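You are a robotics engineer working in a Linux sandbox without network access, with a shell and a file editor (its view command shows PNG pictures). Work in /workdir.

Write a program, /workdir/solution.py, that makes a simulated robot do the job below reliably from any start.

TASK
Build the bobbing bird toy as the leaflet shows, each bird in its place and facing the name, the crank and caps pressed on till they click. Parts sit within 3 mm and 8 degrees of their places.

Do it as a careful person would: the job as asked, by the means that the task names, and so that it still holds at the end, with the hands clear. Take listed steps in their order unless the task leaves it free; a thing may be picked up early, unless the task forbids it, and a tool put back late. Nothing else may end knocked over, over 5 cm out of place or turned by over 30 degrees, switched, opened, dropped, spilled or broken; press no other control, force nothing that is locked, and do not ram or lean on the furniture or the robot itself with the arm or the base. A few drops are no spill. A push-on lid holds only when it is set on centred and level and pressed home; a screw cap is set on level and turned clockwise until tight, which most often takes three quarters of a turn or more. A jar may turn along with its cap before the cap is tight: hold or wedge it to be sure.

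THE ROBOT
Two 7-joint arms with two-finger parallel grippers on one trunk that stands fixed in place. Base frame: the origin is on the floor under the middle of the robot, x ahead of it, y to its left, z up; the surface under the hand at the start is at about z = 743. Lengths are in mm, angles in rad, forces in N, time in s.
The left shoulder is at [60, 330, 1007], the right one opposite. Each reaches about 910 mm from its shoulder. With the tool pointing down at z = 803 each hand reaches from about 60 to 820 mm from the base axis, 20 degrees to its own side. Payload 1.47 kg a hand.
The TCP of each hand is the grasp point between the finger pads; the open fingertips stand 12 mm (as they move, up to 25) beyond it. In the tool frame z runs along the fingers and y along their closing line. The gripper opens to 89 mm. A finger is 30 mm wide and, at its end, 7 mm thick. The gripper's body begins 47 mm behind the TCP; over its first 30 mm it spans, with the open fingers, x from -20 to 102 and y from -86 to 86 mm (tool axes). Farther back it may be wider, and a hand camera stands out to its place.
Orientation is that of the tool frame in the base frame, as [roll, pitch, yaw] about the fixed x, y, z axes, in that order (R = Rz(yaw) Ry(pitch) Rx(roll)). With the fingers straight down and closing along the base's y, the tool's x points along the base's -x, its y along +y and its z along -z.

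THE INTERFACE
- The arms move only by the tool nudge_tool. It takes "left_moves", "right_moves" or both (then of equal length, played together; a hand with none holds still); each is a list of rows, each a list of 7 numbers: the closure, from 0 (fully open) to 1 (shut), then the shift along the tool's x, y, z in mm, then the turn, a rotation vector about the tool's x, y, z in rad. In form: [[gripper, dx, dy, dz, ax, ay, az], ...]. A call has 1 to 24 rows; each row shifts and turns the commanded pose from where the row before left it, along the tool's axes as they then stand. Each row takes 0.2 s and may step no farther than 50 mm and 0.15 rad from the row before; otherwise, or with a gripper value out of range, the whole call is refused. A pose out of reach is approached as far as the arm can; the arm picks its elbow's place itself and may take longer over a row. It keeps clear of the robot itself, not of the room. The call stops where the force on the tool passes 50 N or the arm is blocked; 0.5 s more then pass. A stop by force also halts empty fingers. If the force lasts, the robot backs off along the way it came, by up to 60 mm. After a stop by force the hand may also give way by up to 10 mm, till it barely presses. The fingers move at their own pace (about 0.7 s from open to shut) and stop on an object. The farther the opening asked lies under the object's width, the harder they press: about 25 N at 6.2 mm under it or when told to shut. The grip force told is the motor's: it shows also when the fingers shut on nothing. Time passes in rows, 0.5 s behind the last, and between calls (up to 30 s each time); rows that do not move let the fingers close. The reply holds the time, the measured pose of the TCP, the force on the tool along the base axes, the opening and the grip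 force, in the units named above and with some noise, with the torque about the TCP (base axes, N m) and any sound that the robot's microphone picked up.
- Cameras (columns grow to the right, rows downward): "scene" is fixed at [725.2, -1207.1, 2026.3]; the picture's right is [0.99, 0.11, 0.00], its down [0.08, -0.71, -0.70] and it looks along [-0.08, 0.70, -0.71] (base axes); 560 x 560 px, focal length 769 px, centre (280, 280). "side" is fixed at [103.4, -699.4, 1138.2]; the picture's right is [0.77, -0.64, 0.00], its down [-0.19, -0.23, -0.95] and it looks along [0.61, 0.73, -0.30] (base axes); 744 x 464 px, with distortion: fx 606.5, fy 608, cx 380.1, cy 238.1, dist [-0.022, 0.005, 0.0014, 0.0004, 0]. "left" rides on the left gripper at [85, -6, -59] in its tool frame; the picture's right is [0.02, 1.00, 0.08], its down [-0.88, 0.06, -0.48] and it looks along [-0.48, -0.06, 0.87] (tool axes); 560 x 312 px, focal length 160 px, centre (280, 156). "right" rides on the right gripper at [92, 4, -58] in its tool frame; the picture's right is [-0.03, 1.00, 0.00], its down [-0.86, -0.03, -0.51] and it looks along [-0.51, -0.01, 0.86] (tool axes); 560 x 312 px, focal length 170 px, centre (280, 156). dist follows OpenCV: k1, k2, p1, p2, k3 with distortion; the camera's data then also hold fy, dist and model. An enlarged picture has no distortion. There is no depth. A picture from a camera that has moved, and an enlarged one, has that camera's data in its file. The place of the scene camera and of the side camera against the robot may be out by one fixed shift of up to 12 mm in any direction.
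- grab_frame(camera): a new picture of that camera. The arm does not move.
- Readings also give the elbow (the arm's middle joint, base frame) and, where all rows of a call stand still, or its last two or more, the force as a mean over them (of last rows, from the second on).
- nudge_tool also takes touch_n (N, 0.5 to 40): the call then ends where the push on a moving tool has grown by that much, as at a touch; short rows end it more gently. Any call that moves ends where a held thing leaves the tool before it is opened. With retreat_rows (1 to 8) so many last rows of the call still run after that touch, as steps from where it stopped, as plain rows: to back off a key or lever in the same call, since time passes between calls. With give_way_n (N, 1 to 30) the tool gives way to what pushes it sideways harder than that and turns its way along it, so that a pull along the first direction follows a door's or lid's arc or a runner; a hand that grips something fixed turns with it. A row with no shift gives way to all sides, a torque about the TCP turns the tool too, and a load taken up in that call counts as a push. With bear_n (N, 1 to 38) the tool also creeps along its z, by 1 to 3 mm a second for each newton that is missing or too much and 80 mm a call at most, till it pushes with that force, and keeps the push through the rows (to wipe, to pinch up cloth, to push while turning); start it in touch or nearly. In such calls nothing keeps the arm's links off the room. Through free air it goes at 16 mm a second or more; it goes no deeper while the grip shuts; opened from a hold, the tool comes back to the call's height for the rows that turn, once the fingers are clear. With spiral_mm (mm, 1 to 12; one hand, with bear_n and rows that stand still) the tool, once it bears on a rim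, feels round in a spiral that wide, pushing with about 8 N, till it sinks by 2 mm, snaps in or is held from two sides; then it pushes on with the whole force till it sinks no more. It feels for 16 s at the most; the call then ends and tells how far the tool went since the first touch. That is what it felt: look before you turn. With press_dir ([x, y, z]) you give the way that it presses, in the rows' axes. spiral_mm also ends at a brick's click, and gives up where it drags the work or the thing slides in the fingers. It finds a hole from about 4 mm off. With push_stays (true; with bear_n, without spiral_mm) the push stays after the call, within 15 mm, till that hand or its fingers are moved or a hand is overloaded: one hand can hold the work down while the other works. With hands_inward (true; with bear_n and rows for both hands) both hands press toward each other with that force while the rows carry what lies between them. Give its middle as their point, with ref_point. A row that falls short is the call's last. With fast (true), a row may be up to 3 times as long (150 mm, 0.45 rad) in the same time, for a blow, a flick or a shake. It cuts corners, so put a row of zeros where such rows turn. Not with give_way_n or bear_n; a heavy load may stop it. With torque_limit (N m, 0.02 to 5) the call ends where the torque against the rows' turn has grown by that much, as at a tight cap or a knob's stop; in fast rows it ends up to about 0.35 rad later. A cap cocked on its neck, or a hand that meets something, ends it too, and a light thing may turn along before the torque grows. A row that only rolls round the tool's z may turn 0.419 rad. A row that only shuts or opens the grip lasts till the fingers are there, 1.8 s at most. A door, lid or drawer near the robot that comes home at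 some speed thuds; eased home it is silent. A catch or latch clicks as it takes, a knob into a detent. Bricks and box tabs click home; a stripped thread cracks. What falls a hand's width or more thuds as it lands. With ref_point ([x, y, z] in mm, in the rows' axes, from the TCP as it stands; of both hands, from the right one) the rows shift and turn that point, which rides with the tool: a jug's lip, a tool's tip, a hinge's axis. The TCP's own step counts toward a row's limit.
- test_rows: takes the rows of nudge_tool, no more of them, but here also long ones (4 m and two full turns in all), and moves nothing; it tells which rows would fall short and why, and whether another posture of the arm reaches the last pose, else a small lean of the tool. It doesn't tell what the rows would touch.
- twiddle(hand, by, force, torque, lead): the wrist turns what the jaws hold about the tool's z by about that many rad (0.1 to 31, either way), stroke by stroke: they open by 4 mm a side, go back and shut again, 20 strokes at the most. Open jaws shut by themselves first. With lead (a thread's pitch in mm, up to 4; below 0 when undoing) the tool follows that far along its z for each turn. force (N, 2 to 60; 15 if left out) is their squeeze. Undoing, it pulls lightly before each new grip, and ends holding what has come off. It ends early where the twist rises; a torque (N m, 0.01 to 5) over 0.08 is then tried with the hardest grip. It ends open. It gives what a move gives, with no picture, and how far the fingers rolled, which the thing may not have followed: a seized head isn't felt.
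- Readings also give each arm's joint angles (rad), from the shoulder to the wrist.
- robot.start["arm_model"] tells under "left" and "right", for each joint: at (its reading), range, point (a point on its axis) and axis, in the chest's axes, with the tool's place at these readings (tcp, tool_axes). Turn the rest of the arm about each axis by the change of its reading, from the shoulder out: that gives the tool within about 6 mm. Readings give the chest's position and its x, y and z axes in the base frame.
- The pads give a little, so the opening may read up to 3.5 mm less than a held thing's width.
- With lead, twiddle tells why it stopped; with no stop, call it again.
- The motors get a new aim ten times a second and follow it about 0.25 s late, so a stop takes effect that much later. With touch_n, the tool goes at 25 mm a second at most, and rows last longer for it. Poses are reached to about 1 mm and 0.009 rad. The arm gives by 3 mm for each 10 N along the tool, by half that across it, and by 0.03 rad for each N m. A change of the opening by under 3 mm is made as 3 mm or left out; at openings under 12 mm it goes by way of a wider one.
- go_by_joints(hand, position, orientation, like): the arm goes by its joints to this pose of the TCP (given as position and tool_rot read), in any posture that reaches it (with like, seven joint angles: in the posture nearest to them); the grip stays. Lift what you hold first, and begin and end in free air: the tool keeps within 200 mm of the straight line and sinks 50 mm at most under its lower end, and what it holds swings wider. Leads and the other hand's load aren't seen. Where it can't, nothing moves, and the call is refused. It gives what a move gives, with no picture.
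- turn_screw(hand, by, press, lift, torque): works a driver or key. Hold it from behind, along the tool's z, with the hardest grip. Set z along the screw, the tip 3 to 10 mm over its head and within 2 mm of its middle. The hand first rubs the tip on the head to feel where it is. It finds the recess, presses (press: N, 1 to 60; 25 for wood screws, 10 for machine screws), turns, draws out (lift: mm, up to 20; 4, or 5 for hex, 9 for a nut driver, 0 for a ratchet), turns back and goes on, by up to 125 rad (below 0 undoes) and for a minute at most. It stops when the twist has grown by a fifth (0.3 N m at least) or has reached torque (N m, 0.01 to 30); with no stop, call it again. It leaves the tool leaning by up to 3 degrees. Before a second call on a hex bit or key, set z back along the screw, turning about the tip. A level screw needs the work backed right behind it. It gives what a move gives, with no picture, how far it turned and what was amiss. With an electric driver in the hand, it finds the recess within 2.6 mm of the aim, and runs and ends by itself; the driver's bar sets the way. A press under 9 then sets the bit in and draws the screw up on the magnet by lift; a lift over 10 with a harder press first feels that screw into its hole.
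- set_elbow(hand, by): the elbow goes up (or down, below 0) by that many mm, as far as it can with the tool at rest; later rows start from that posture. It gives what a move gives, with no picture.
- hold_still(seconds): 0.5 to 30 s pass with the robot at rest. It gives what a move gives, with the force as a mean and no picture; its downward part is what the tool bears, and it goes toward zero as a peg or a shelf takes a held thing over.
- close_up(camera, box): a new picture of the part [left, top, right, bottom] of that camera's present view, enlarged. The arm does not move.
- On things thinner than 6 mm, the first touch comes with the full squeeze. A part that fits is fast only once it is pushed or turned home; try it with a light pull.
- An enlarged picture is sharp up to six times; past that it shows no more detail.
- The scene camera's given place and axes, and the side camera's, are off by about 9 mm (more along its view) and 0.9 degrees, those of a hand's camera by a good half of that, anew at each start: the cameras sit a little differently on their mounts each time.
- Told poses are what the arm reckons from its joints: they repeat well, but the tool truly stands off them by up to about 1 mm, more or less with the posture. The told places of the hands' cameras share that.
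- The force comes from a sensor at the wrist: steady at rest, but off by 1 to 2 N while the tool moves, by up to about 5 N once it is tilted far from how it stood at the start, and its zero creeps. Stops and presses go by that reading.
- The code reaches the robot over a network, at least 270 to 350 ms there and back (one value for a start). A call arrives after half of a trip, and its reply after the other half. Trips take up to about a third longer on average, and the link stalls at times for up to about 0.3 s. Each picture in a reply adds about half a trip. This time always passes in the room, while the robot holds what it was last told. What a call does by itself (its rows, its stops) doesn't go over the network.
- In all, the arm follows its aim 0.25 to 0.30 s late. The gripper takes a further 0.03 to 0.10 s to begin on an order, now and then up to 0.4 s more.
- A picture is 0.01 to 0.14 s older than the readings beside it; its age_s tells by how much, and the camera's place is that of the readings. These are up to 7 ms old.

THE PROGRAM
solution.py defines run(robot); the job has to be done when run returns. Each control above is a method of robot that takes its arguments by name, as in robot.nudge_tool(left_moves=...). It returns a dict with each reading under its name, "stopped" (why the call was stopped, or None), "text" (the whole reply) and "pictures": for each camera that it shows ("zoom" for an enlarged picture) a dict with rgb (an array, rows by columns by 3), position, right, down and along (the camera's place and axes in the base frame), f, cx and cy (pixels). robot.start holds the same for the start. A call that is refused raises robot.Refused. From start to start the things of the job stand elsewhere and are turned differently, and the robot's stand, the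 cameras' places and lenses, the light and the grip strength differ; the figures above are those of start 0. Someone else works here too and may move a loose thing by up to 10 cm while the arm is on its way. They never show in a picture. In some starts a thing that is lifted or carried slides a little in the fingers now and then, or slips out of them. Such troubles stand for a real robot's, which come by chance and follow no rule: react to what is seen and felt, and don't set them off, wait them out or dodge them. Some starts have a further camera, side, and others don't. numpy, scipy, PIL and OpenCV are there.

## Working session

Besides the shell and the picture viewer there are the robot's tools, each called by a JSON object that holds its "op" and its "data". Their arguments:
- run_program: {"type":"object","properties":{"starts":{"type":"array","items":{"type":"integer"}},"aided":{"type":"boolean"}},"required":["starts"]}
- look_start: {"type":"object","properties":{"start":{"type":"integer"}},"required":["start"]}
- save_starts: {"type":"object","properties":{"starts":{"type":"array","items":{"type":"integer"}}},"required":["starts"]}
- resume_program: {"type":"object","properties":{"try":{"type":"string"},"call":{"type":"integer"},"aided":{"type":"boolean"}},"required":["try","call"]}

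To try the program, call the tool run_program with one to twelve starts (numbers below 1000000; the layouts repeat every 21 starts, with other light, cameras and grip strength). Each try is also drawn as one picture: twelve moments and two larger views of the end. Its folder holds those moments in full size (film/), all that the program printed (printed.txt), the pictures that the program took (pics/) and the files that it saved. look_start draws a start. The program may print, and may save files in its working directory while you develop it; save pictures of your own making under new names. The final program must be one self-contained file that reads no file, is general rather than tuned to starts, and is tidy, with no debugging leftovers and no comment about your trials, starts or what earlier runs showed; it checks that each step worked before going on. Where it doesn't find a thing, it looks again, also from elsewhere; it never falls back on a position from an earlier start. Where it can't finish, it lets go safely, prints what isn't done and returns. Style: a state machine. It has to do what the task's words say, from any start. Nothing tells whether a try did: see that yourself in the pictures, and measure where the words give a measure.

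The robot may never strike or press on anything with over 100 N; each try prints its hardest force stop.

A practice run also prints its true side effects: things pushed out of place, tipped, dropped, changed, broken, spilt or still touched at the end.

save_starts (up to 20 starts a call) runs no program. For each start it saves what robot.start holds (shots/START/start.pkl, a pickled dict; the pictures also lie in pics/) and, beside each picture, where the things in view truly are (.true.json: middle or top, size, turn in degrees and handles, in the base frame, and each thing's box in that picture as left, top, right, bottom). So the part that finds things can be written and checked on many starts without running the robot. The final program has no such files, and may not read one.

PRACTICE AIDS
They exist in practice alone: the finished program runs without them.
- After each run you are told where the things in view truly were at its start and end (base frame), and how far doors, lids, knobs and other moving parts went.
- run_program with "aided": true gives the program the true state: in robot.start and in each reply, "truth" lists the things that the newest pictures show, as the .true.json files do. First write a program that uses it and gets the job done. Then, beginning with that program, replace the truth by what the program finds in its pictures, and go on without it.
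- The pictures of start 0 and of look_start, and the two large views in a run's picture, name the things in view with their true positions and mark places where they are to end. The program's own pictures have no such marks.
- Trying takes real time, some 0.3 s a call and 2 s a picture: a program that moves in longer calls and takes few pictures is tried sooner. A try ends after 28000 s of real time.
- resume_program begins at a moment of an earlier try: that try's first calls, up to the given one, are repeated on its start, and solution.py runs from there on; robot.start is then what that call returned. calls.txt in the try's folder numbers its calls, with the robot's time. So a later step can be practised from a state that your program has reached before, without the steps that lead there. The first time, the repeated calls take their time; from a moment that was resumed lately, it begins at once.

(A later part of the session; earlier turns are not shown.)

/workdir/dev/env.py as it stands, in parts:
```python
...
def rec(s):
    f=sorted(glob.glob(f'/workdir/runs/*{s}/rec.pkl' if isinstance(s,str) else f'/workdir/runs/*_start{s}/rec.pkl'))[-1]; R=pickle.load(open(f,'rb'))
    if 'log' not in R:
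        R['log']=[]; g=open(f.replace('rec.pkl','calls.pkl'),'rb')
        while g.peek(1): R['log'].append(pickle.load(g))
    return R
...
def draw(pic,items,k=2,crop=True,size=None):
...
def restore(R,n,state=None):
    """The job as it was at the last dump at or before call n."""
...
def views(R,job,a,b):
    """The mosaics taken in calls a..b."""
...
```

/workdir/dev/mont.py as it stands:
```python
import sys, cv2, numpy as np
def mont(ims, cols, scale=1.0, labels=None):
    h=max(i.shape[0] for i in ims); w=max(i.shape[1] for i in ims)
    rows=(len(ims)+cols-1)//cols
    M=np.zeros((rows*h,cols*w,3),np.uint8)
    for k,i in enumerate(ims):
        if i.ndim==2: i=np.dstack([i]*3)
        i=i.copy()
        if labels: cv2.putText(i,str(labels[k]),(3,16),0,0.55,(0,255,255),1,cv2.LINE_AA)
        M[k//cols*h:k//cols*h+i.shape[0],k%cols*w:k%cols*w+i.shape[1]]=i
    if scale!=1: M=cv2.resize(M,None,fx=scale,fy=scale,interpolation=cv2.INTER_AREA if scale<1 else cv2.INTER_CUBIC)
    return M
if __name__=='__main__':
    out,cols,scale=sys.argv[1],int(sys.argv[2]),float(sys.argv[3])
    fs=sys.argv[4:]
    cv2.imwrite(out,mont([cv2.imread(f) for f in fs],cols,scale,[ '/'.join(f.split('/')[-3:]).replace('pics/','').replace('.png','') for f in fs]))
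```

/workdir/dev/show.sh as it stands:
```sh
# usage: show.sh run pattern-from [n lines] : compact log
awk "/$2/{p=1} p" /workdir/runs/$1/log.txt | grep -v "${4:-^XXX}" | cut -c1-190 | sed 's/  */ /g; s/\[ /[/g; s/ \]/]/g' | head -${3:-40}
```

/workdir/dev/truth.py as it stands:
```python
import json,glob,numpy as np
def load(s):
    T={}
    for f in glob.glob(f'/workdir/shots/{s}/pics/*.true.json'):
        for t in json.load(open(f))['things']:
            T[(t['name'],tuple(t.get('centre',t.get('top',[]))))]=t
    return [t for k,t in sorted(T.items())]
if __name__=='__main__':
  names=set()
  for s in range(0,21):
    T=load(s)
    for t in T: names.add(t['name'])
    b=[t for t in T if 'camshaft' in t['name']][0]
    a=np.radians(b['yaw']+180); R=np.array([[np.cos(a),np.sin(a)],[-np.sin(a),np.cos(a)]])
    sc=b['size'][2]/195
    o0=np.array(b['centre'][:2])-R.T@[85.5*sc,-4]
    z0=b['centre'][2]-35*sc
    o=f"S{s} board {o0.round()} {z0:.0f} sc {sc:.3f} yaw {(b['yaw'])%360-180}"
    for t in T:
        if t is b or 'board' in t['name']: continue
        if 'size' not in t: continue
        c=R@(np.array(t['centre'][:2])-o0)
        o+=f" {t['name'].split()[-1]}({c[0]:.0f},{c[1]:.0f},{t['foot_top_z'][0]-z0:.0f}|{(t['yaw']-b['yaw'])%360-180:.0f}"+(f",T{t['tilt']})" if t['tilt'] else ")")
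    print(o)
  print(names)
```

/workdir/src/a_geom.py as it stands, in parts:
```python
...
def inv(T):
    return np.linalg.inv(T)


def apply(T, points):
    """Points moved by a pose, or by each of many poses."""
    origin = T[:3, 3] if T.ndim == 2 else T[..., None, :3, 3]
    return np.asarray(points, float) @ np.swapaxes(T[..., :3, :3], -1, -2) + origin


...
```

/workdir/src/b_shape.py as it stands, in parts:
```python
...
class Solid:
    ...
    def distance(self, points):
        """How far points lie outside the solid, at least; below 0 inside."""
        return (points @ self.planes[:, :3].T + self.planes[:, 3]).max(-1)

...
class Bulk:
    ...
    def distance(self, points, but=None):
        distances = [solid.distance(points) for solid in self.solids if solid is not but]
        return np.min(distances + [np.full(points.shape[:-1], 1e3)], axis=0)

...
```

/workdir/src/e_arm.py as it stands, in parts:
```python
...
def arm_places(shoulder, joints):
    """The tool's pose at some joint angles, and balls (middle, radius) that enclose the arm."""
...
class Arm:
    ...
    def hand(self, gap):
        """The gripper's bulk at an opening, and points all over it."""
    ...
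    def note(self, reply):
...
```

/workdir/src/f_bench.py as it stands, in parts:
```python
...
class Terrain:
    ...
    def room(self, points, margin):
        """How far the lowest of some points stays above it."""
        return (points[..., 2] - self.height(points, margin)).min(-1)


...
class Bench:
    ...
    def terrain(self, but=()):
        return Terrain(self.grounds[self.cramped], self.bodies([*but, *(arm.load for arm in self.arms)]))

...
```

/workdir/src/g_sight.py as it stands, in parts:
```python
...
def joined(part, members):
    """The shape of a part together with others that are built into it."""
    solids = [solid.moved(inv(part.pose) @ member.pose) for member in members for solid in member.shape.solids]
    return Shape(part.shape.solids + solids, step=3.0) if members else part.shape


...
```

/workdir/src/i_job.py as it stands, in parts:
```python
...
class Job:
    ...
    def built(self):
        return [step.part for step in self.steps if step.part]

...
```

```bash
cd /workdir && for s in 32 37; do echo == $s; sh dev/show.sh 015_start$s 'GREMLIN crank' 60 '^  \[\|==\|grasp\|in hand\|refit' | cut -c1-170; done
```

```text
== 32
[144] GREMLIN crank [565.81 -8.42 885.34]
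[146] TROUBLE gremlin drop
[158] found crank 0.93 [553.99 -74.08 762.32] [0.04 -1. -0.] [0.5 0.02 -0.87]
[158] hold crank 25.81 False left [0.04 -1. -0. -0. -0. -1. 540.18 -74.63 783.13] [-0.35 -0.35 -0.87 542.56 51.06 774.52]
[173] hold crank 25.8 False left [-0.76 0.65 -0. 0. 0. -1. 534.89 42.71 783.09] [0.5 -0. -0.87 530.59 46.1 774.52]
[187] hold crank 25.97 False left [-0.08 -1. 0. -0. 0. -1. 543.61 48.76 783.09] [0.35 0.35 -0.87 532.64 41.14 774.52]
[201] hold crank 25.72 False left [0.77 -0.64 -0. -0. -0. -1. 530.24 34.3 783.13] [0.35 0.35 -0.87 535.08 1.21 774.52]
[215] hold crank 25.94 False left [0.75 -0.66 -0. -0. -0. -1. 529.98 -6.22 783.13] [0.5 -0. -0.87 530.59 46.1 774.52]
[229] hold crank 25.94 False left [0.08 -1. -0. -0. -0. -1. 542.92 45.83 783.09] [0.5 -0. -0.87 533.02 6.17 774.52]
[243] hold crank 26.16 False left [-0.09 -1. 0. -0. 0. -1. 526.87 9.38 783.13] [-0.35 -0.35 -0.87 542.56 51.06 774.52]
[257] hold crank 25.93 False left [-0.77 0.64 -0. 0. 0. -1. 545.96 59.66 783.13] [-0.35 -0.35 -0.87 542.56 51.06 774.52]
[271] hold crank 25.83 False left [-0.76 0.65 -0. 0. 0. -1. 533.5 42.7 783.09] [0.5 -0. -0.87 530.59 46.1 774.52]
[285] hold crank 25.84 False left [0.07 -1. -0. -0. -0. -1. 543.62 46.15 783.09] [0.5 -0. -0.87 530.59 46.1 774.52]
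[299] hold crank 25.87 False left [-0.08 -1. 0. -0. 0. -1. 542.62 49.07 783.09] [-0.35 -0.35 -0.87 545. 11.13 774.52]
[313] hold crank 25.94 False left [-0.78 0.63 -0. 0. 0. -1. 535.23 1.13 783.09] [0.5 -0. -0.87 533.02 6.17 774.52]
[327] hold crank 25.92 False left [-0.07 -1. 0. -0. 0. -1. 545.27 10.11 783.09] [0.35 0.35 -0.87 532.64 41.14 774.52]
[341] hold crank 25.99 False left [0.76 -0.65 -0. -0. -0. -1. 530.28 33.34 783.13] [0.35 0.35 -0.87 535.08 1.21 774.52]
[355] hold crank 26.05 False left [0.75 -0.66 -0. -0. -0. -1. 543.02 10.86 783.09] [0.5 -0. -0.87 530.59 46.1 774.52]
== 37
[85] GREMLIN crank [561.1 -150.97 833.77]
[87] TROUBLE gremlin drop
[99] found crank 0.89 [538.92 -190.91 751.91] [0.08 -1. 0.] [0.5 0.04 -0.87]
[99] hold crank 26.5 False right [0.08 -1. 0. -0. -0. -1. 524.07 -192.09 778.79] [0.35 -0.35 -0.87 510.17 -100.91 764.39]
[113] hold crank 25.87 False right [0.64 0.77 0. -0. 0. -1. 502.15 -99. 772.79] [-0.35 0.35 -0.87 520.31 -111.05 764.39]
[127] hold crank 25.81 False right [0.68 0.73 -0. 0. -0. -1. 510.81 -101.13 772.75] [0.35 -0.35 -0.87 540.02 -243.42 764.39]
[141] hold crank 25.69 False right [-0.76 -0.65 0. -0. 0. -1. 551.18 -251.82 772.75] [0.35 -0.35 -0.87 540.02 -243.42 764.39]
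[155] hold crank 25.97 False right [-0.64 -0.77 -0. -0. 0. -1. 547.92 -254.13 772.75] [0.35 0.35 -0.87 510.17 -111.05 764.39]
[169] hold crank 25.68 False left [-0.65 0.76 -0. -0. -0. -1. 518.24 -100.82 772.75] [-0.35 0.35 -0.87 520.31 -111.05 764.39]
[184] hold crank 25.75 False left [-0.78 -0.63 -0. 0. -0. -1. 511.94 -102.37 772.75] [0.5 -0. -0.87 508.07 -105.98 764.39]
[198] hold crank 25.76 False left [0.15 -0.99 -0. -0. -0. -1. 502.05 -106.35 772.79] [-0. -0.5 -0.87 557.49 349.32 764.39]
[214] hold crank 25.69 False left [-0.99 -0.11 -0. -0. 0. -1. 556.32 336.01 772.75] [0.5 -0. -0.87 508.07 -105.98 764.39]
[230] hold crank 25.92 False left [-0.08 -1. 0. -0. 0. -1. 521.39 -104.96 772.75] [0.5 -0. -0.87 508.07 -105.98 764.39]
[244] hold crank 25.96 False left [0.09 -1. -0. -0. -0. -1. 520.68 -107.82 772.75] [0.35 0.35 -0.87 510.17 -111.05 764.39]
[258] hold crank 25.84 False right [0.64 -0.77 0. -0. -0. -1. 518.62 -100.42 772.75] [0.35 -0.35 -0.87 540.02 -243.42 764.39]
[273] hold crank 25.99 False right [-0.64 -0.77 -0. -0. 0. -1. 548.2 -254. 772.75] [0.35 -0.35 -0.87 540.02 -243.42 764.39]
[287] hold crank 25.68 False right [-0.77 -0.64 0. -0. 0. -1. 551.26 -250.07 772.75] [-0. -0.5 -0.87 545.09 -241.32 764.39]
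[301] hold crank 26.39 False right [-0.99 -0.1 -0. -0. 0. -1. 542.31 -253.65 772.75] [0.5 -0. -0.87 537.92 -248.49 764.39]
```

```bash
cd /workdir && sh dev/show.sh 015_start40 'GREMLIN crank' 130 '^  \[\|==\|grasp\|settle' | cut -c1-150
```

```text
[91] GREMLIN crank [553.38 -202.14 831.52]
[93] TROUBLE gremlin drop
[105] refit frame 0.91 [-0.7 -0.52 0.] [-0. -0. -0.1]
[105] refit green bird 0.93 [-0.14 0.18 -0.67] [0. -0.03 0.14]
[105] refit crank 0.09 [-4.67 5.82 0.71] [-9.91 -12.7 8.01]
[105] found crank 0.88 [547.07 -177.12 756.31] [0.58 0.82 -0.] [-0. 0. 1.]
[105] hold crank 5.19 False right [-0.91 -0.42 0. 0. -0. -1. 542.48 -167.13 769.16] [0. 0. 1. 528.08 -289.86 742.83]
[108] refit crank 0.95 [0.5 -0. -0.] [-0. -0. -0.29]
[112] in hand crank 0.98 -0.1 [-0.26 -0.15 0.43] [-0.1 0.29 -0.01] 
[114] in hand crank 0.96 -0.5 [-0.09 0.7 -0.19] [-1.03 -0.26 -4.88] SLID
[119] refit crank 0.64 [-0.05 1.15 -0.] [0. -0. 1.8]
[119] hold crank 2.68 False right [0.53 -0.85 0. -0.42 -0.26 -0.87 528.54 -288.39 771.95] False
[122] refit crank 0.95 [0.3 -0.15 -0.] [0. -0. 0.13]
[126] in hand crank 0.96 -0.1 [0.37 -0.04 0.75] [-0.35 -0.08 -0.41] 
[126] vantage [0. 0. 50.]
[130] refit frame 0.92 [0.8 0.49 -0.34] [-0.16 -0.07 -0.02]
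[135] in hand crank 0.92 -0.1 [0.31 -0.12 1.02] [-0.44 0.02 0.09] 
[136] refit frame 0.92 [-0.13 -0.07 0.13] [0.02 -0.01 0.01]
[136] host [0. 0. 0.]
[142] short crank -1.06 [1.39 0.67 0.14] MISS 0 1.5 right F [-3.4 -2.6 2.8]
[143] press 8 8.15 -0.75 [-0.1 0.2 0.1] [0.5 0.8 0.]
[144] press 13 12.27 0.02 [-0.4 0.5 0.] [0.5 0.2 -0.1]
[145] seated crank 1 [0.39 1.07 0.04]
[152] refit frame 0.93 [0.59 0.33 0.06] [0.02 0.05 -0.03]
[153] refit crank 0.93 [0.45 -0.4 -0.03] [-0.09 0.07 0.26]
[153] check crank [-0.43 0.29 -0.01]
[153] hold deck 0.0 False right [0.99 -0.14 -0. -0. 0. -1. 489.23 162.17 767.99] False
[158] refit deck 0.98 [1.25 0.18 -0.] [0. -0. 0.04]
[162] in hand deck 0.96 0.5 [-0.02 -0.08 0.67] [0.13 0. -0.1] 
[162] vantage [-90. 30. 0.]
[164] in hand deck 0.95 0.5 [-0.05 -0.15 0.69] [0.68 -0.04 -0.09] 
[165] refit frame 0.94 [-0.33 0.54 0.2] [0.05 0.08 0.04]
[165] host [0. 0. 0.]
[168] short deck 25.48 [0.78 -0.51 25.48] MISS 0 1.5 right F [-0.4 -0.2 -1.5]
[170] short deck -0.32 [0.48 0.39 -0.32] MISS 0 2.5 right F [-1.8 -0.9 2.8]
[170] seated deck 0 [0.48 0.39 -0.32]
[174] refit frame 0.99 [0.47 1.03 0.03] [-0.01 -0.03 -0.06]
[175] refit deck 0.96 [-0.31 0.49 -0.45] [0.21 0.11 -0.06]
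[175] check deck [-0.2 0.1 -0.39]
[175] hold cap 0.08 False left [-0.29 0.96 -0. 0. -0. -1. 731.17 270.26 770.12] False
[179] refit cap 1.0 [-0.65 -0.16 -0.] [-0. -0. -0.]
[183] in hand cap 0.99 0.03 [-0.25 -0.58 0.57] [0.67 -0.62 0.19] 
[183] vantage [0. 0. 0.]
[184] GREMLIN cap [683.72 151.63 835.76]
[186] TROUBLE gremlin drop
[198] refit frame 0.88 [-1.04 0.03 -0.] [0. 0. -0.26]
[198] refit rod 0.86 [0.04 0.4 -0.88] [0.26 -0.37 0.91]
[198] refit rod 0.85 [-0.6 0.14 -1.07] [0.06 0.22 0.01]
[198] refit rod 0.86 [-1.08 0.16 -0.89] [0.07 0.17 -1.41]
[198] refit cap 0.07 [-0.41 -2.96 -1.01] [11.28 -6.75 -5.99]
[198] refit cap 0.99 [-0.23 -0.3 -2.15] [-0.43 -1.4 0.2]
[198] found cap 0.92 [632.21 157.51 751.18] [-0. -0. -1.] [0.99 -0.14 -0.]
[198] hold cap 1.21 False left [0.56 0.83 0.01 0.02 -0.01 -1. 746.77 136.2 769.8] False
[201] refit cap 0.99 [0.12 -0.04 0.] [0. 0. 0.]
[205] in hand cap 0.98 -0.27 [0.08 -0.42 -0.73] [0.7 0.37 0.78] 
[205] vantage [0. 0. 0.]
[207] in hand cap 1.0 -0.27 [-0.11 -0.41 -0.55] [0.81 0.68 0.75] 
[208] refit frame 0.91 [-0.08 -0.25 0.02] [0.02 -0.03 0.25]
[209] host [-0.03 0.05 -0.]
[211] short cap -0.66 [0.51 -0.91 -0.66] MISS 0 1.5 left F [-1.8 -0.9 4.3]
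[212] press 8 8.6 0.3 [-0.2 0.1 -0.3]
[213] press 13 11.0 1.5 [-0.3 0. -1.5]
[214] seated cap 1 [0.31 -0.81 -2.06]
[218] refit frame 0.9 [0.14 0.19 -0.04] [0.02 0.05 0.08]
[219] refit cap 1.0 [-0.34 1.37 1.97] [-0.22 -0.35 -0.14]
[219] check cap [-0.35 -0.43 -0.1]
[219] hold cap 4.08 False left [-0.14 -0.99 0. -0. -0. -1. 630.17 157.81 771.27] [-0.5 -0.87 0. 547.91 238.33 751.18]
[222] refit cap 0.99 [1.07 -0.11 -0.] [0. -0. -0.07]
[226] in hand cap 1.0 0.03 [-0.64 -0.58 0.55] [0.66 0.76 0.43] 
[228] in hand cap 1.0 0.03 [-0.62 -0.57 0.56] [0.66 0.9 0.45] 
[233] refit cap 1.0 [-3.06 -0.17 -0.] [-0. 0. 0.02]
[233] hold cap 2.08 False right [0.87 -0.5 -0. 0.43 0.75 -0.5 534.86 220.86 771.25] False
[237] refit cap 1.0 [1.44 0.49 -0.] [0. -0. 0.31]
[238] TROUBLE the fingers met something on their way down
[251] refit rod 0.96 [-0.14 -0.31 0.26] [-0.41 0.59 -0.42]
[251] refit rod 0.94 [0.2 0.06 0.39] [-0.14 -0.29 -0.42]
[251] refit rod 0.89 [-0.2 0.68 0.] [-0. 0. -0.07]
[251] refit cap 0.76 [-1.74 -0.11 -1.44] [1.14 2.43 -0.33]
[251] hold cap 4.2 False left [0.86 -0.5 -0.05 -0.04 0.02 -1. 541.8 231.9 769.8] [-0.87 -0.5 0. 512.5 104.57 751.18]
[254] refit cap 0.98 [0.2 -0.44 0.] [0. -0. 0.02]
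[255] TROUBLE the fingers met something on their way down
[267] refit frame 0.03 [0.2 0.02 -0.] [-0. 0. 0.51]
[267] toy 0.5 [586.74 106.33 742.83]
[267] toy 0.23 [570.55 108.85 742.83]
[267] toy 0.43 [604.99 90.63 742.83]
[267] toy 0.26 [524.6 90.37 742.83]
[267] refit rod 0.93 [-0.25 -0.02 0.41] [0.04 -0.34 -0.33]
[267] refit rod 0.89 [-0.24 -0.14 0.] [0. -0. 0.16]
[267] refit rod 0.9 [0.15 -0.75 0.] [0. -0. -0.45]
[267] refit cap 0.88 [-0.14 0.3 -1.15] [1.43 4.39 0.39]
[267] hold cap 4.63 False left [-0.86 0.49 0.13 -0.12 0.04 -0.99 540.17 225.11 770.6] [-0.87 -0.5 0. 512.5 104.57 751.18]
[270] refit cap 0.36 [0.91 1.26 0.] [0. -0. -0.95]
[270] TROUBLE the cap isn't where it should be
[282] refit rod 0.93 [0.62 0.14 0.04] [-0.07 -0.4 -0.83]
[282] refit rod 0.86 [0.54 0.09 0.48] [0.02 -0.58 0.14]
[282] refit rod 0.88 [0.17 0.4 0.22] [0.2 0.33 0.38]
[282] refit cap 0.92 [0.62 0.28 0.85] [4.36 3.84 0.21]
[282] hold cap 5.13 False left [-0.87 0.49 -0.04 0.04 -0.01 -1. 540.77 232.63 769.54] [-0.87 -0.5 0. 512.5 104.57 751.18]
[285] refit cap 0.3 [-0.02 0.1 0.] [-0. 0. -0.46]
[285] TROUBLE the cap isn't where it should be
[297] refit frame 0.04 [2.6 -1.86 0.] [0. -0. 1.21]
[297] toy 0.44 [584.15 108.45 742.83]
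[297] toy 0.37 [604.07 91.46 742.83]
[297] toy 0.16 [540. 101.63 742.83]
[297] toy 0.08 [516.63 -58.45 742.83]
[297] refit rod 0.85 [-0.23 -0.13 0.02] [0.28 0.49 1.16]
[297] refit rod 0.86 [-0.44 -0.19 0.45] [0.04 0.62 0.15]
[297] refit rod 0.8 [-0.11 -0.43 1.75] [-0.61 -0.79 0.04]
[297] refit cap 0.89 [-0.34 -0.22 1.01] [-1.73 0.06 -0.31]
[297] hold cap 3.15 False right [0.87 -0.49 0.05 0.45 0.73 -0.51 534.15 221.91 770.63] False
[301] refit cap 0.12 [-12.63 1.16 -0.] [-0. -0. -7.02]
[301] TROUBLE the cap isn't where it should be
[314] refit rod 0.91 [-0.26 0.1 0.] [-0.09 -0.55 -1.25]
[314] refit rod 0.88 [0.33 0.27 -0.86] [0.08 -0.47 -0.09]
[314] refit rod 0.85 [1.08 -0.09 0.] [0. -0. -0.19]
[314] refit cap 0.17 [1.79 -0.75 -0.37] [-6.21 8.02 1.83]
[395] found cap 0.71 [542.76 295.31 751.18] [0. -0. -1.] [-1. 0.02 -0.]
[395] hold cap 2.69 False right [-0.02 -1. 0. 0.87 -0.02 -0.5 532.06 295.51 771.25] False
[398] refit cap 0.99 [1.38 2.56 -0.] [0. -0. -0.29]
[399] TROUBLE the fingers met something on their way down
[412] refit frame 0.0 [-1.15 0.67 -0.] [-0. -0. -0.81]
[412] toy 0.14 [474.06 101.66 742.83]
[412] toy 0.12 [475.13 -84.88 742.83]
[412] toy 0.12 [477.73 -98.02 742.83]
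[412] toy 0.12 [474.47 -56.92 742.83]
[412] refit rod 0.9 [2.78 -0.66 -2.52] [-0.39 -0.01 -0.78]
[412] refit rod 0.87 [1.31 1.34 0.] [-0. 0. -0.63]
[412] refit rod 0.83 [0.83 0.75 -0.] [0. -0. -0.34]
[412] refit cap 0.85 [-0.76 -0.16 -1.73] [8.57 2.08 -1.46]
[412] hold cap 4.56 False left [-0.04 -0.99 0.11 -0.05 -0.11 -0.99 539.48 300.4 771.59] [-0.87 0.5 0. 512.5 95.31 751.18]
```

View /workdir/runs/015_start40/film.png

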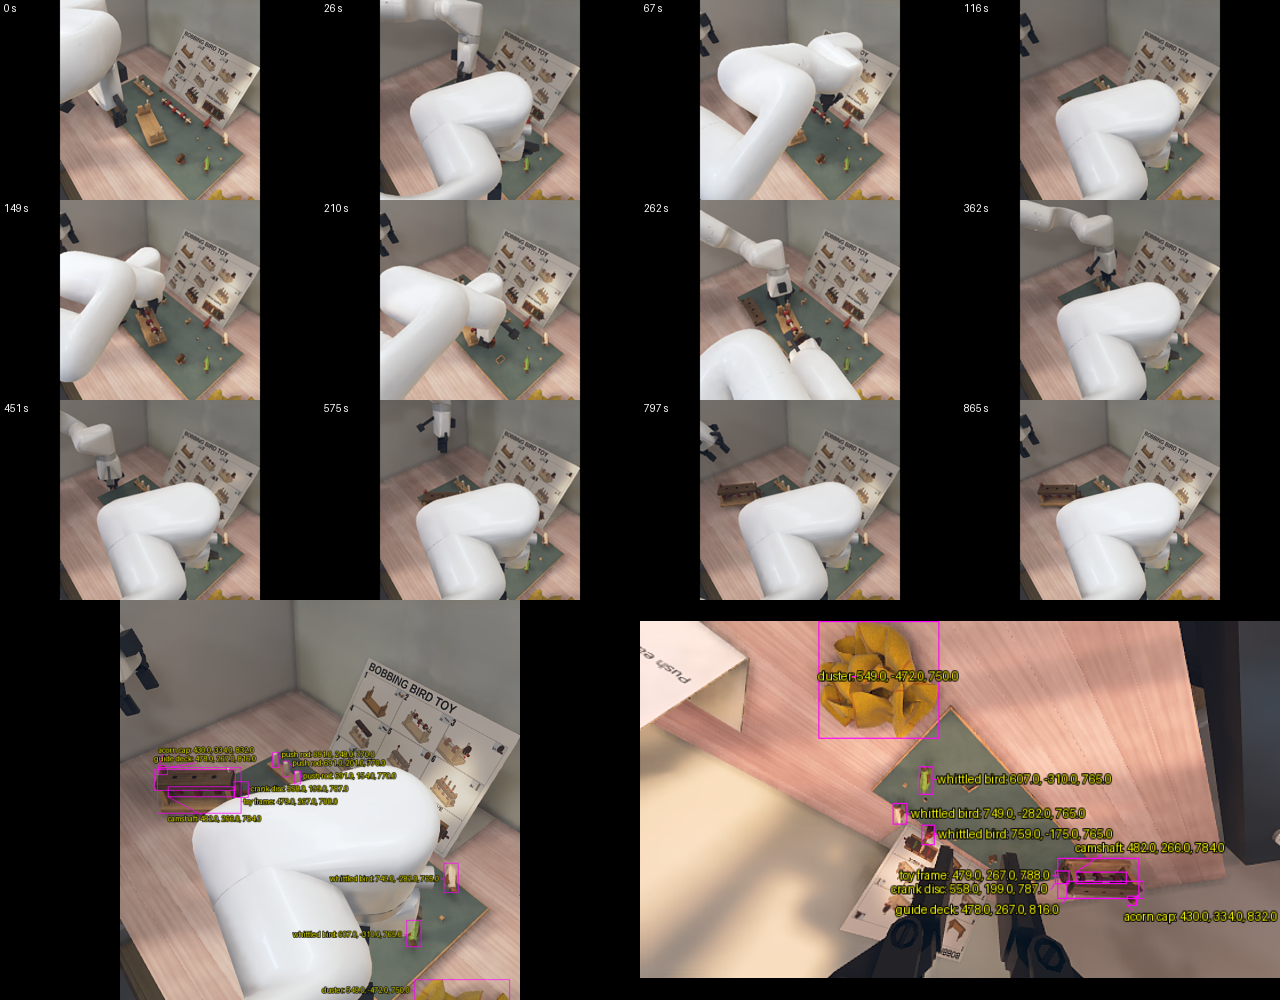

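```bash
cd /workdir && cat > /tmp/t3.py <<'E'
exec(open('/workdir/dev/env.py').read())
R=rec('015_start40'); job=restore(R,233,'PLAN'); a=job.bench.arms[1]; T=job.bench.terrain()
toy=joined(job.frame,job.built())
for n in range(234,240):
    nm,kw,r=R['log'][n-1]
    if nm=='close_up': continue
    a.note(r); balls=arm_places(a.shoulder,a.joints)[1]; print(n,nm,a.pose[:3,3],a.joints,'wrist',balls[1,:3],'dist to toy',toy.distance(apply(inv(job.frame.pose),balls[1,:3])).round(),a.force)
E
python /tmp/t3.py; sh dev/show.sh 015_start38 'GREMLIN green' 70 '^  \[\|==\|grasp\|settle\|refit [rw]' | cut -c1-150
```

```text
234 go_by_joints [ 430.7 -334.  1042.5] [-0.17 -0.53  0.02  2.38  0.28  1.12  2.1 ] wrist [ 306.58 -365.71 1266.24] dist to toy 440.0 [-0.9 -0.2  0.6]
235 nudge_tool [ 430.7 -334.  1042.5] [-0.17 -0.53  0.02  2.38  0.28  1.12  2.1 ] wrist [ 306.58 -365.71 1266.24] dist to toy 440.0 [-1.1  0.   0.7]
236 go_by_joints [536.5 220.  842.5] [ 0.71  0.84  0.01  1.78 -0.52 -0.57  0.27] wrist [427.85  -7.02 901.76] dist to toy 108.0 [-0.1 -2.2  4.1]
238 nudge_tool [535.1 220.7 842.6] [ 0.7   0.84  0.03  1.78 -0.54 -0.57  0.27] wrist [428.6   -6.26 902.81] dist to toy 108.0 [-0.8 -0.5  2.7]
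239 nudge_tool [535.2 220.6 842.5] [ 0.7   0.84  0.03  1.78 -0.53 -0.57  0.27] wrist [427.97  -6.34 902.31] dist to toy 108.0 [-1.8  0.1  2.7]
[424] GREMLIN green bird [695.54 -126.5 874.62]
[426] TROUBLE gremlin drop
[438] refit frame 0.88 [0.62 -0.05 0.] [0. 0. -0.01]
[438] refit green bird 0.12 [0.66 1.84 0.35] [-1.31 5.89 0.77]
[438] found green bird 0.77 [637.69 -131.86 763.75] [-0.14 0.12 -0.98] [-0.88 -0.48 0.07]
[438] TROUBLE no hand can take it from where it lies to its place
[450] refit frame 0.89 [-0.25 -0.15 0.] [-0. -0. -0.01]
[450] refit green bird 0.91 [0.04 -0.16 0.78] [-0.04 0.54 0.17]
[450] TROUBLE no hand can take it from where it lies to its place
[462] refit frame 0.89 [-0.07 0.14 0.] [0. 0. 0.02]
[462] refit green bird 0.9 [0.07 -0.02 -0.33] [0.73 -0.36 -0.3]
[462] TROUBLE no hand can take it from where it lies to its place
[474] refit frame 0.81 [0.16 -0. 0.] [0. -0. -0.01]
[474] refit green bird 0.85 [0.21 -0.05 -0.34] [-0.2 -0.04 0.13]
[474] TROUBLE no hand can take it from where it lies to its place
[486] refit frame 0.9 [-0.15 -0.21 0.] [-0. -0. 0.01]
[486] refit green bird 0.89 [-0.26 -0.04 0.86] [-0.72 -0.54 -0.21]
[486] hold frame 0.21 False left [0.84 -0.54 0. -0. -0. -1. 618.52 -26.84 831.75] [0. 0. 1. 575.26 -15.08 754.43]
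[490] refit frame 0.91 [0.55 -0.1 -0.] [-0. -0. -0.05]
[497] refit frame 0.91 [-0.38 -0.81 -0.99] [0.24 0.02 0.09]
[497] hold green bird 13.18 False right [0.46 -0.87 -0.16 -0.13 0.11 -0.99 617.2 -145.78 780.41] [0. 1. 0. 614.74 -330.75 765.51]
[501] refit green bird 0.79 [-1.36 1.24 0.] [-0. -0. -1.88]
[504] TROUBLE the fingers didn't close on it as they should
[517] refit frame 0.86 [-0.36 0.49 0.] [-0. 0. -0.06]
[517] refit green bird 0.84 [-0.05 3.61 -0.78] [-3.97 -2.94 -1.78]
[517] hold green bird 13.86 False right [-0.41 0.91 0.08 -0.07 0.05 -1. 634.2 -129.44 778.35] [-0.87 0.5 0. 634.17 -316.85 765.51]
[521] refit green bird 0.96 [0.79 -0.13 0.] [0. -0. 0.05]
[525] in hand green bird 0.97 0.08 [0.88 0.3 -0.5] [0.71 -0.21 -0.44] 
[529] in hand green bird 0.97 0.08 [0.68 0.34 -0.34] [0.88 -0.28 -0.35] 
[534] refit green bird 0.89 [-1.01 -2.23 -0.] [0. -0. -3.12]
[534] hold green bird 6.58 False right [-0.55 -0.84 -0. 0.73 -0.47 -0.5 593.5 -297.54 782.18] False
[537] refit green bird 0.95 [0.03 0.27 -0.] [0. 0. 1.9]
[541] in hand green bird 0.96 0.08 [0.01 0.27 0.9] [-0.64 -1.77 0.87] 
[541] vantage [-30. 60. 30.]
543 go_by_joints REFUSED it found no way there; nothing moved
544 go_by_joints REFUSED it found no way there; nothing moved
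[548] in hand green bird 0.97 0.08 [-0.34 0.65 1.28] [1.1 -1.97 2.57] SLID
[549] refit frame 0.92 [0.01 -0.32 -0.23] [-0.09 -0.07 0.16]
[550] host [1.16 -1.09 -0.01]
[554] short green bird -0.75 [0.87 0.17 -0.75] MISS 0 1.5 right F [-0.3 -0.3 3.5]
[554] seated green bird 0 [0.87 0.17 -0.75]
[558] refit frame 0.97 [-0.38 -0.26 1.21] [0.1 0.21 -0.06]
[559] refit green bird 0.92 [-0.02 -0.48 1.34] [1.47 1.36 -1.09]
[559] check green bird [0.01 -2.16 -0.51]
[569] refit frame 0.89 [0.52 0.38 -0.] [-0. -0. -0.04]
[569] final red bird [0.21 -1.64 -1.26] [1.61 -0.28 0.01]
[569] final white bird [0.6 0.06 0.3] [-0.79 -0.26 0.13]
[569] refit green bird 0.9 [0.16 0.19 -0.88] [-0.02 0.33 0.71]
[569] final green bird [0.39 -1.35 -1.45] [2.03 -0.35 -0.27]
```

```bash
cd /workdir && sh dev/show.sh 015_start40 '^.233. hold' 32 'XXX' | cut -c1-260; cat > /tmp/t4.py <<'E'
exec(open('/workdir/dev/env.py').read())
R=rec('015_start40'); job=restore(R,233,'PLAN')
toy=joined(job.frame,job.built())
ims=[draw(p,[(toy,job.frame.pose)],k=1,crop=False,size=(620,400)) for p in views(R,job,237,252)]
for i,im in enumerate(ims): cv2.imwrite(f'/tmp/x/v{i}.png',im)
print(len(ims)); print(R['log'][237][2]['stopped'])
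E
python /tmp/t4.py; python dev/mont.py /tmp/x/m.png 2 1 /tmp/x/v[0-3].png
```

```text
[233] hold cap 2.08 False right [0.87 -0.5 -0. 0.43 0.75 -0.5 534.86 220.86 771.25] False
[233] == APPROACH
 [234] 468s go_by l [430.1, 305.4, 1043.0] F[0.3, -0.3, 0.3] gap 26.8 
 [235] 470s nudge r [430.7, -334.0, 1042.5] F[-1.1, 0.0, 0.7] gap 27.2 
 [236] 474s go_by r [536.5, 220.0, 842.5] F[-0.1, -2.2, 4.1] gap 26.5 
[237] refit cap 1.0 [1.44 0.49 -0.] [0. -0. 0.31]
[237] == GRASP
 [238] 476s nudge r [535.1, 220.7, 842.6] F[-0.8, -0.5, 2.7] gap 26.8 {'touch_n': 5} {'stopped': 'stopped in row 3 (right hand): the force on the tool changed by as much as was asked; the '
[238] grasp [-61.2 0.84 36.69]
[238] TROUBLE the fingers met something on their way down
[238] == RECOVER
 [239] 477s nudge l [430.2, 305.4, 1042.9] F[0.1, -0.2, 0.3] gap 26.8 
 [240] 480s nudge r [534.8, 220.8, 894.4] F[-2.2, 0.2, 2.1] gap 27.2 
 [241] 483s go_by r [429.6, -334.9, 1042.6] F[-0.6, -0.1, 0.4] gap 27.2 
 [242] 485s nudge l [430.2, 305.4, 1042.9] F[0.2, -0.2, 0.4] gap 88.5 
 [243] 487s go_by l [474.3, 83.8, 935.4] F[0.3, -0.2, 0.6] gap 88.5 
 [246] 491s go_by l [587.0, 127.2, 968.5] F[0.5, -0.1, 0.3] gap 88.5 
 [249] 494s go_by l [497.9, 261.6, 993.6] F[0.2, -0.6, 0.3] gap 88.5 
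[251] refit rod 0.96 [-0.14 -0.31 0.26] [-0.41 0.59 -0.42]
[251] refit rod 0.94 [0.2 0.06 0.39] [-0.14 -0.29 -0.42]
[251] refit rod 0.89 [-0.2 0.68 0.] [-0. 0. -0.07]
[251] refit cap 0.76 [-1.74 -0.11 -1.44] [1.14 2.43 -0.33]
[251] == PLAN
[251] hold cap 4.2 False left [0.86 -0.5 -0.05 -0.04 0.02 -1. 541.8 231.9 769.8] [-0.87 -0.5 0. 512.5 104.57 751.18]
[251] == APPROACH
 [252] 506s nudge l [498.2, 261.2, 993.4] F[0.4, -0.3, 0.5] gap 26.5 
 [253] 508s go_by l [542.8, 230.7, 839.4] F[0.4, -0.6, 0.1] gap 26.5 
[254] refit cap 0.98 [0.2 -0.44 0.] [0. -0. 0.02]
[254] == GRASP
 [255] 512s nudge l [543.0, 231.4, 781.5] F[0.0, -0.2, 1.5] gap 26.5 {'touch_n': 5} {'stopped': 'stopped in row 16 (left hand): the force on the tool changed by as much as was asked; the ',
[255] grasp [-0.42 -0.33 11.73]
[255] TROUBLE the fingers met something on their way down
4
stopped in row 3 (right hand): the force on the tool changed by as much as was asked; the commanded pose now lies on the row's line, as far along as the tool got
```

View /tmp/x/m.png

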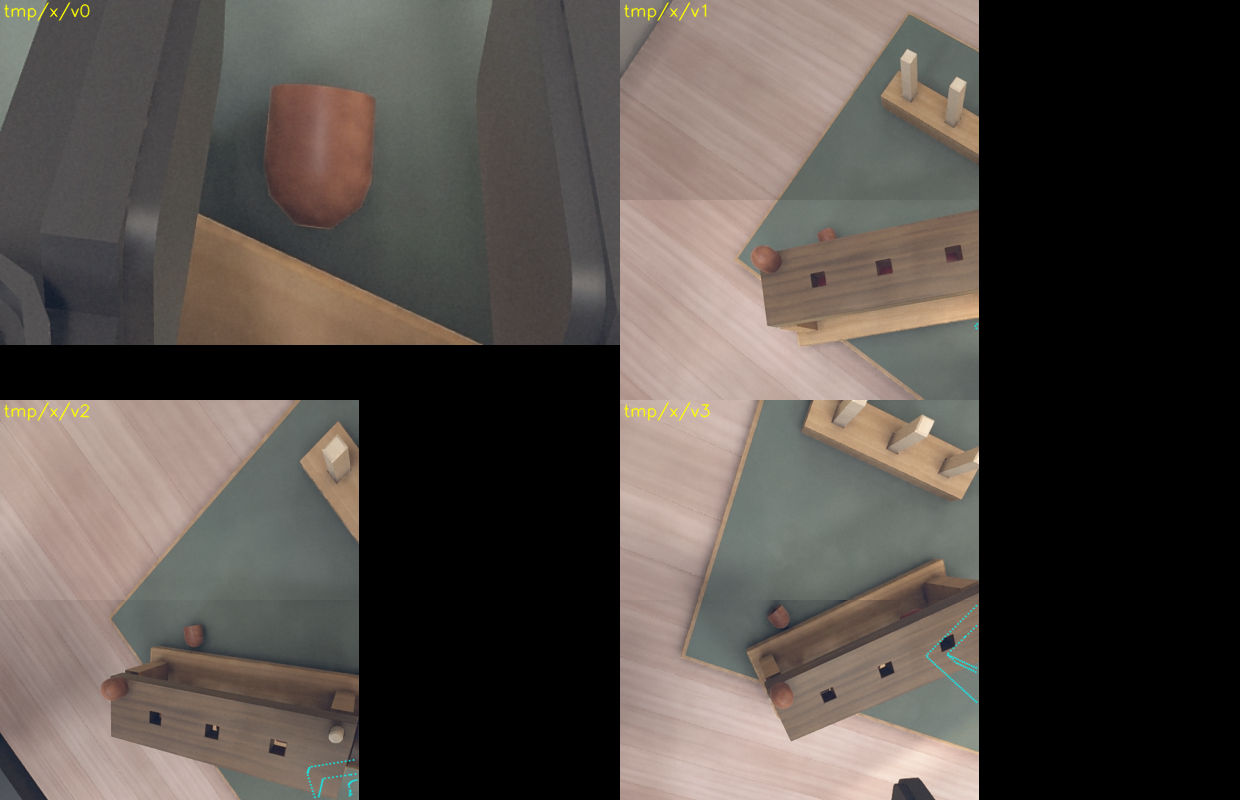

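```bash
cd /workdir && cat > /tmp/t3.py <<'E'
exec(open('/workdir/dev/env.py').read())
R=rec('015_start40'); job=restore(R,233,'PLAN'); T=job.bench.terrain()
toy=joined(job.frame,job.built()); print(job.frame.pose[:3,3],apply(job.frame.pose,toy.corners).max(0))
for h,n0,n1 in ((1,235,236),):
    a=job.bench.arms[h]; a.note(R['log'][n0-1][2]); j0=a.joints; a.note(R['log'][n1-1][2]); j1=a.joints
    print(R['log'][n1-1][2]['text'][:300])
    for j in np.linspace(j0,j1,13):
        tool,balls=arm_places(a.shoulder,j); P=apply(tool,a.hand(27)[1])
        print(tool[:3,3].round(),tool[:3,2],'room',T.room(P,12).round(),'hand-toy',toy.distance(apply(inv(job.frame.pose),P)).min().round(),'wrist',balls[1,:3].round(),toy.distance(apply(inv(job.frame.pose),balls[1,:3])).round())
ims=[draw(p,[(toy,job.frame.pose)],k=1,crop=False,size=(620,400)) for p in views(R,job,222,234)]
for i,im in enumerate(ims): cv2.imwrite(f'/tmp/x/v{i}.png',im)
print(len(ims))
E
python /tmp/t3.py;  sh dev/show.sh 015_start40 '^.219. hold' 22 'XXX' | cut -c1-160; python dev/mont.py /tmp/x/m.png 4 0.5 /tmp/x/v[0-3].png
```

```text
[565.   -24.31 742.92] [630.33  76.26 846.09]
time_s: 474.0
left_position: [430.2, 305.4, 1042.9]
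left_tool_rot: [3.138, 0.3, 2.354]
left_ft_force: [0.2, -0.2, 0.4]
left_ft_torque: [0.03, 0.05, -0.05]
left_finger_gap: 26.8
left_grasp_force: 0.0
left_joint angles: [-0.059, -0.541, 0.002, 2.391, 0.25, 1.1, 2.206]
left_elbow: [-46.1, 324.1, 1285.0
[ 431. -334. 1042.] [ 0.21  0.21 -0.95] room 279.0 hand-toy 217.0 wrist [ 307. -366. 1266.] 440.0
[ 475. -328. 1035.] [ 0.26  0.15 -0.95] room 261.0 hand-toy 202.0 wrist [ 339. -350. 1253.] 427.0
[ 520. -313. 1027.] [ 0.32  0.1  -0.94] room 252.0 hand-toy 179.0 wrist [ 370. -331. 1237.] 410.0
[ 562. -288. 1018.] [ 0.38  0.07 -0.92] room 224.0 hand-toy 162.0 wrist [ 398. -306. 1217.] 390.0
[ 600. -253. 1008.] [ 0.45  0.07 -0.89] room 233.0 hand-toy 149.0 wrist [ 422. -278. 1193.] 367.0
[ 632. -207.  995.] [ 0.51  0.09 -0.85] room 218.0 hand-toy 135.0 wrist [ 443. -247. 1166.] 340.0
[ 656. -154.  980.] [ 0.57  0.14 -0.81] room 190.0 hand-toy 118.0 wrist [ 458. -213. 1136.] 310.0
[669. -93. 963.] [ 0.61  0.21 -0.76] room 147.0 hand-toy 100.0 wrist [ 468. -177. 1103.] 267.0
[669. -28. 943.] [ 0.64  0.3  -0.71] room 126.0 hand-toy 81.0 wrist [ 473. -141. 1067.] 230.0
[656.  39. 920.] [ 0.63  0.41 -0.66] room 88.0 hand-toy 60.0 wrist [ 471. -104. 1028.] 196.0
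[630. 105. 895.] [ 0.6   0.52 -0.61] room 45.0 hand-toy 43.0 wrist [462. -69. 988.] 161.0
[589. 166. 869.] [ 0.53  0.64 -0.55] room 53.0 hand-toy 34.0 wrist [448. -36. 945.] 119.0
[536. 220. 842.] [ 0.44  0.75 -0.5 ] room 56.0 hand-toy 41.0 wrist [428.  -7. 902.] 108.0
4
[219] hold cap 4.08 False left [-0.14 -0.99 0. -0. -0. -1. 630.17 157.81 771.27] [-0.5 -0.87 0. 547.91 238.33 751.18]
[219] == APPROACH
 [220] 435s nudge l [604.2, 52.5, 924.4] F[0.3, 0.0, 0.3] gap 26.5 
 [221] 439s go_by l [630.2, 157.8, 840.8] F[0.4, -0.3, 0.5] gap 26.5 
[222] refit cap 0.99 [1.07 -0.11 -0.] [0. -0. -0.07]
[222] == GRASP
 [223] 443s nudge l [630.9, 157.9, 770.8] F[0.3, -0.3, 0.5] gap 26.5 {'touch_n': 5} 
[223] grasp [0.37 0.15 -0.47]
 [224] 445s nudge l [630.9, 157.9, 770.8] F[0.3, -0.2, 0.7] gap 16.8 
 [225] 447s nudge l [631.1, 157.5, 841.4] F[0.1, -0.6, 0.5] gap 16.8 
[226] in hand cap 1.0 0.03 [-0.64 -0.58 0.55] [0.66 0.76 0.43] 
[226] == SET_DOWN
 [227] 451s go_by l [543.4, 231.8, 841.1] F[0.3, -0.3, 0.5] gap 16.8 
[228] in hand cap 1.0 0.03 [-0.62 -0.57 0.56] [0.66 0.9 0.45] 
 [229] 456s nudge l [542.7, 231.9, 770.7] F[0.3, -0.3, 0.5] gap 16.8 {'touch_n': 4} {'stopped': 'stopped in row 19 (left hand): the force on the tool changed by
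 [230] 458s nudge l [540.9, 231.7, 770.6] F[0.2, -0.2, 0.5] gap 16.8 
 [231] 459s nudge l [541.0, 231.6, 770.6] F[0.3, -0.3, 0.5] gap 26.8 
 [232] 461s nudge l [540.1, 231.1, 840.5] F[0.1, -0.2, 0.2] gap 26.8 
[233] refit cap 1.0 [-3.06 -0.17 -0.] [-0. 0. 0.02]
[233] == PLAN
[233] hold cap 2.08 False right [0.87 -0.5 -0. 0.43 0.75 -0.5 534.86 220.86 771.25] False
[233] == APPROACH
```

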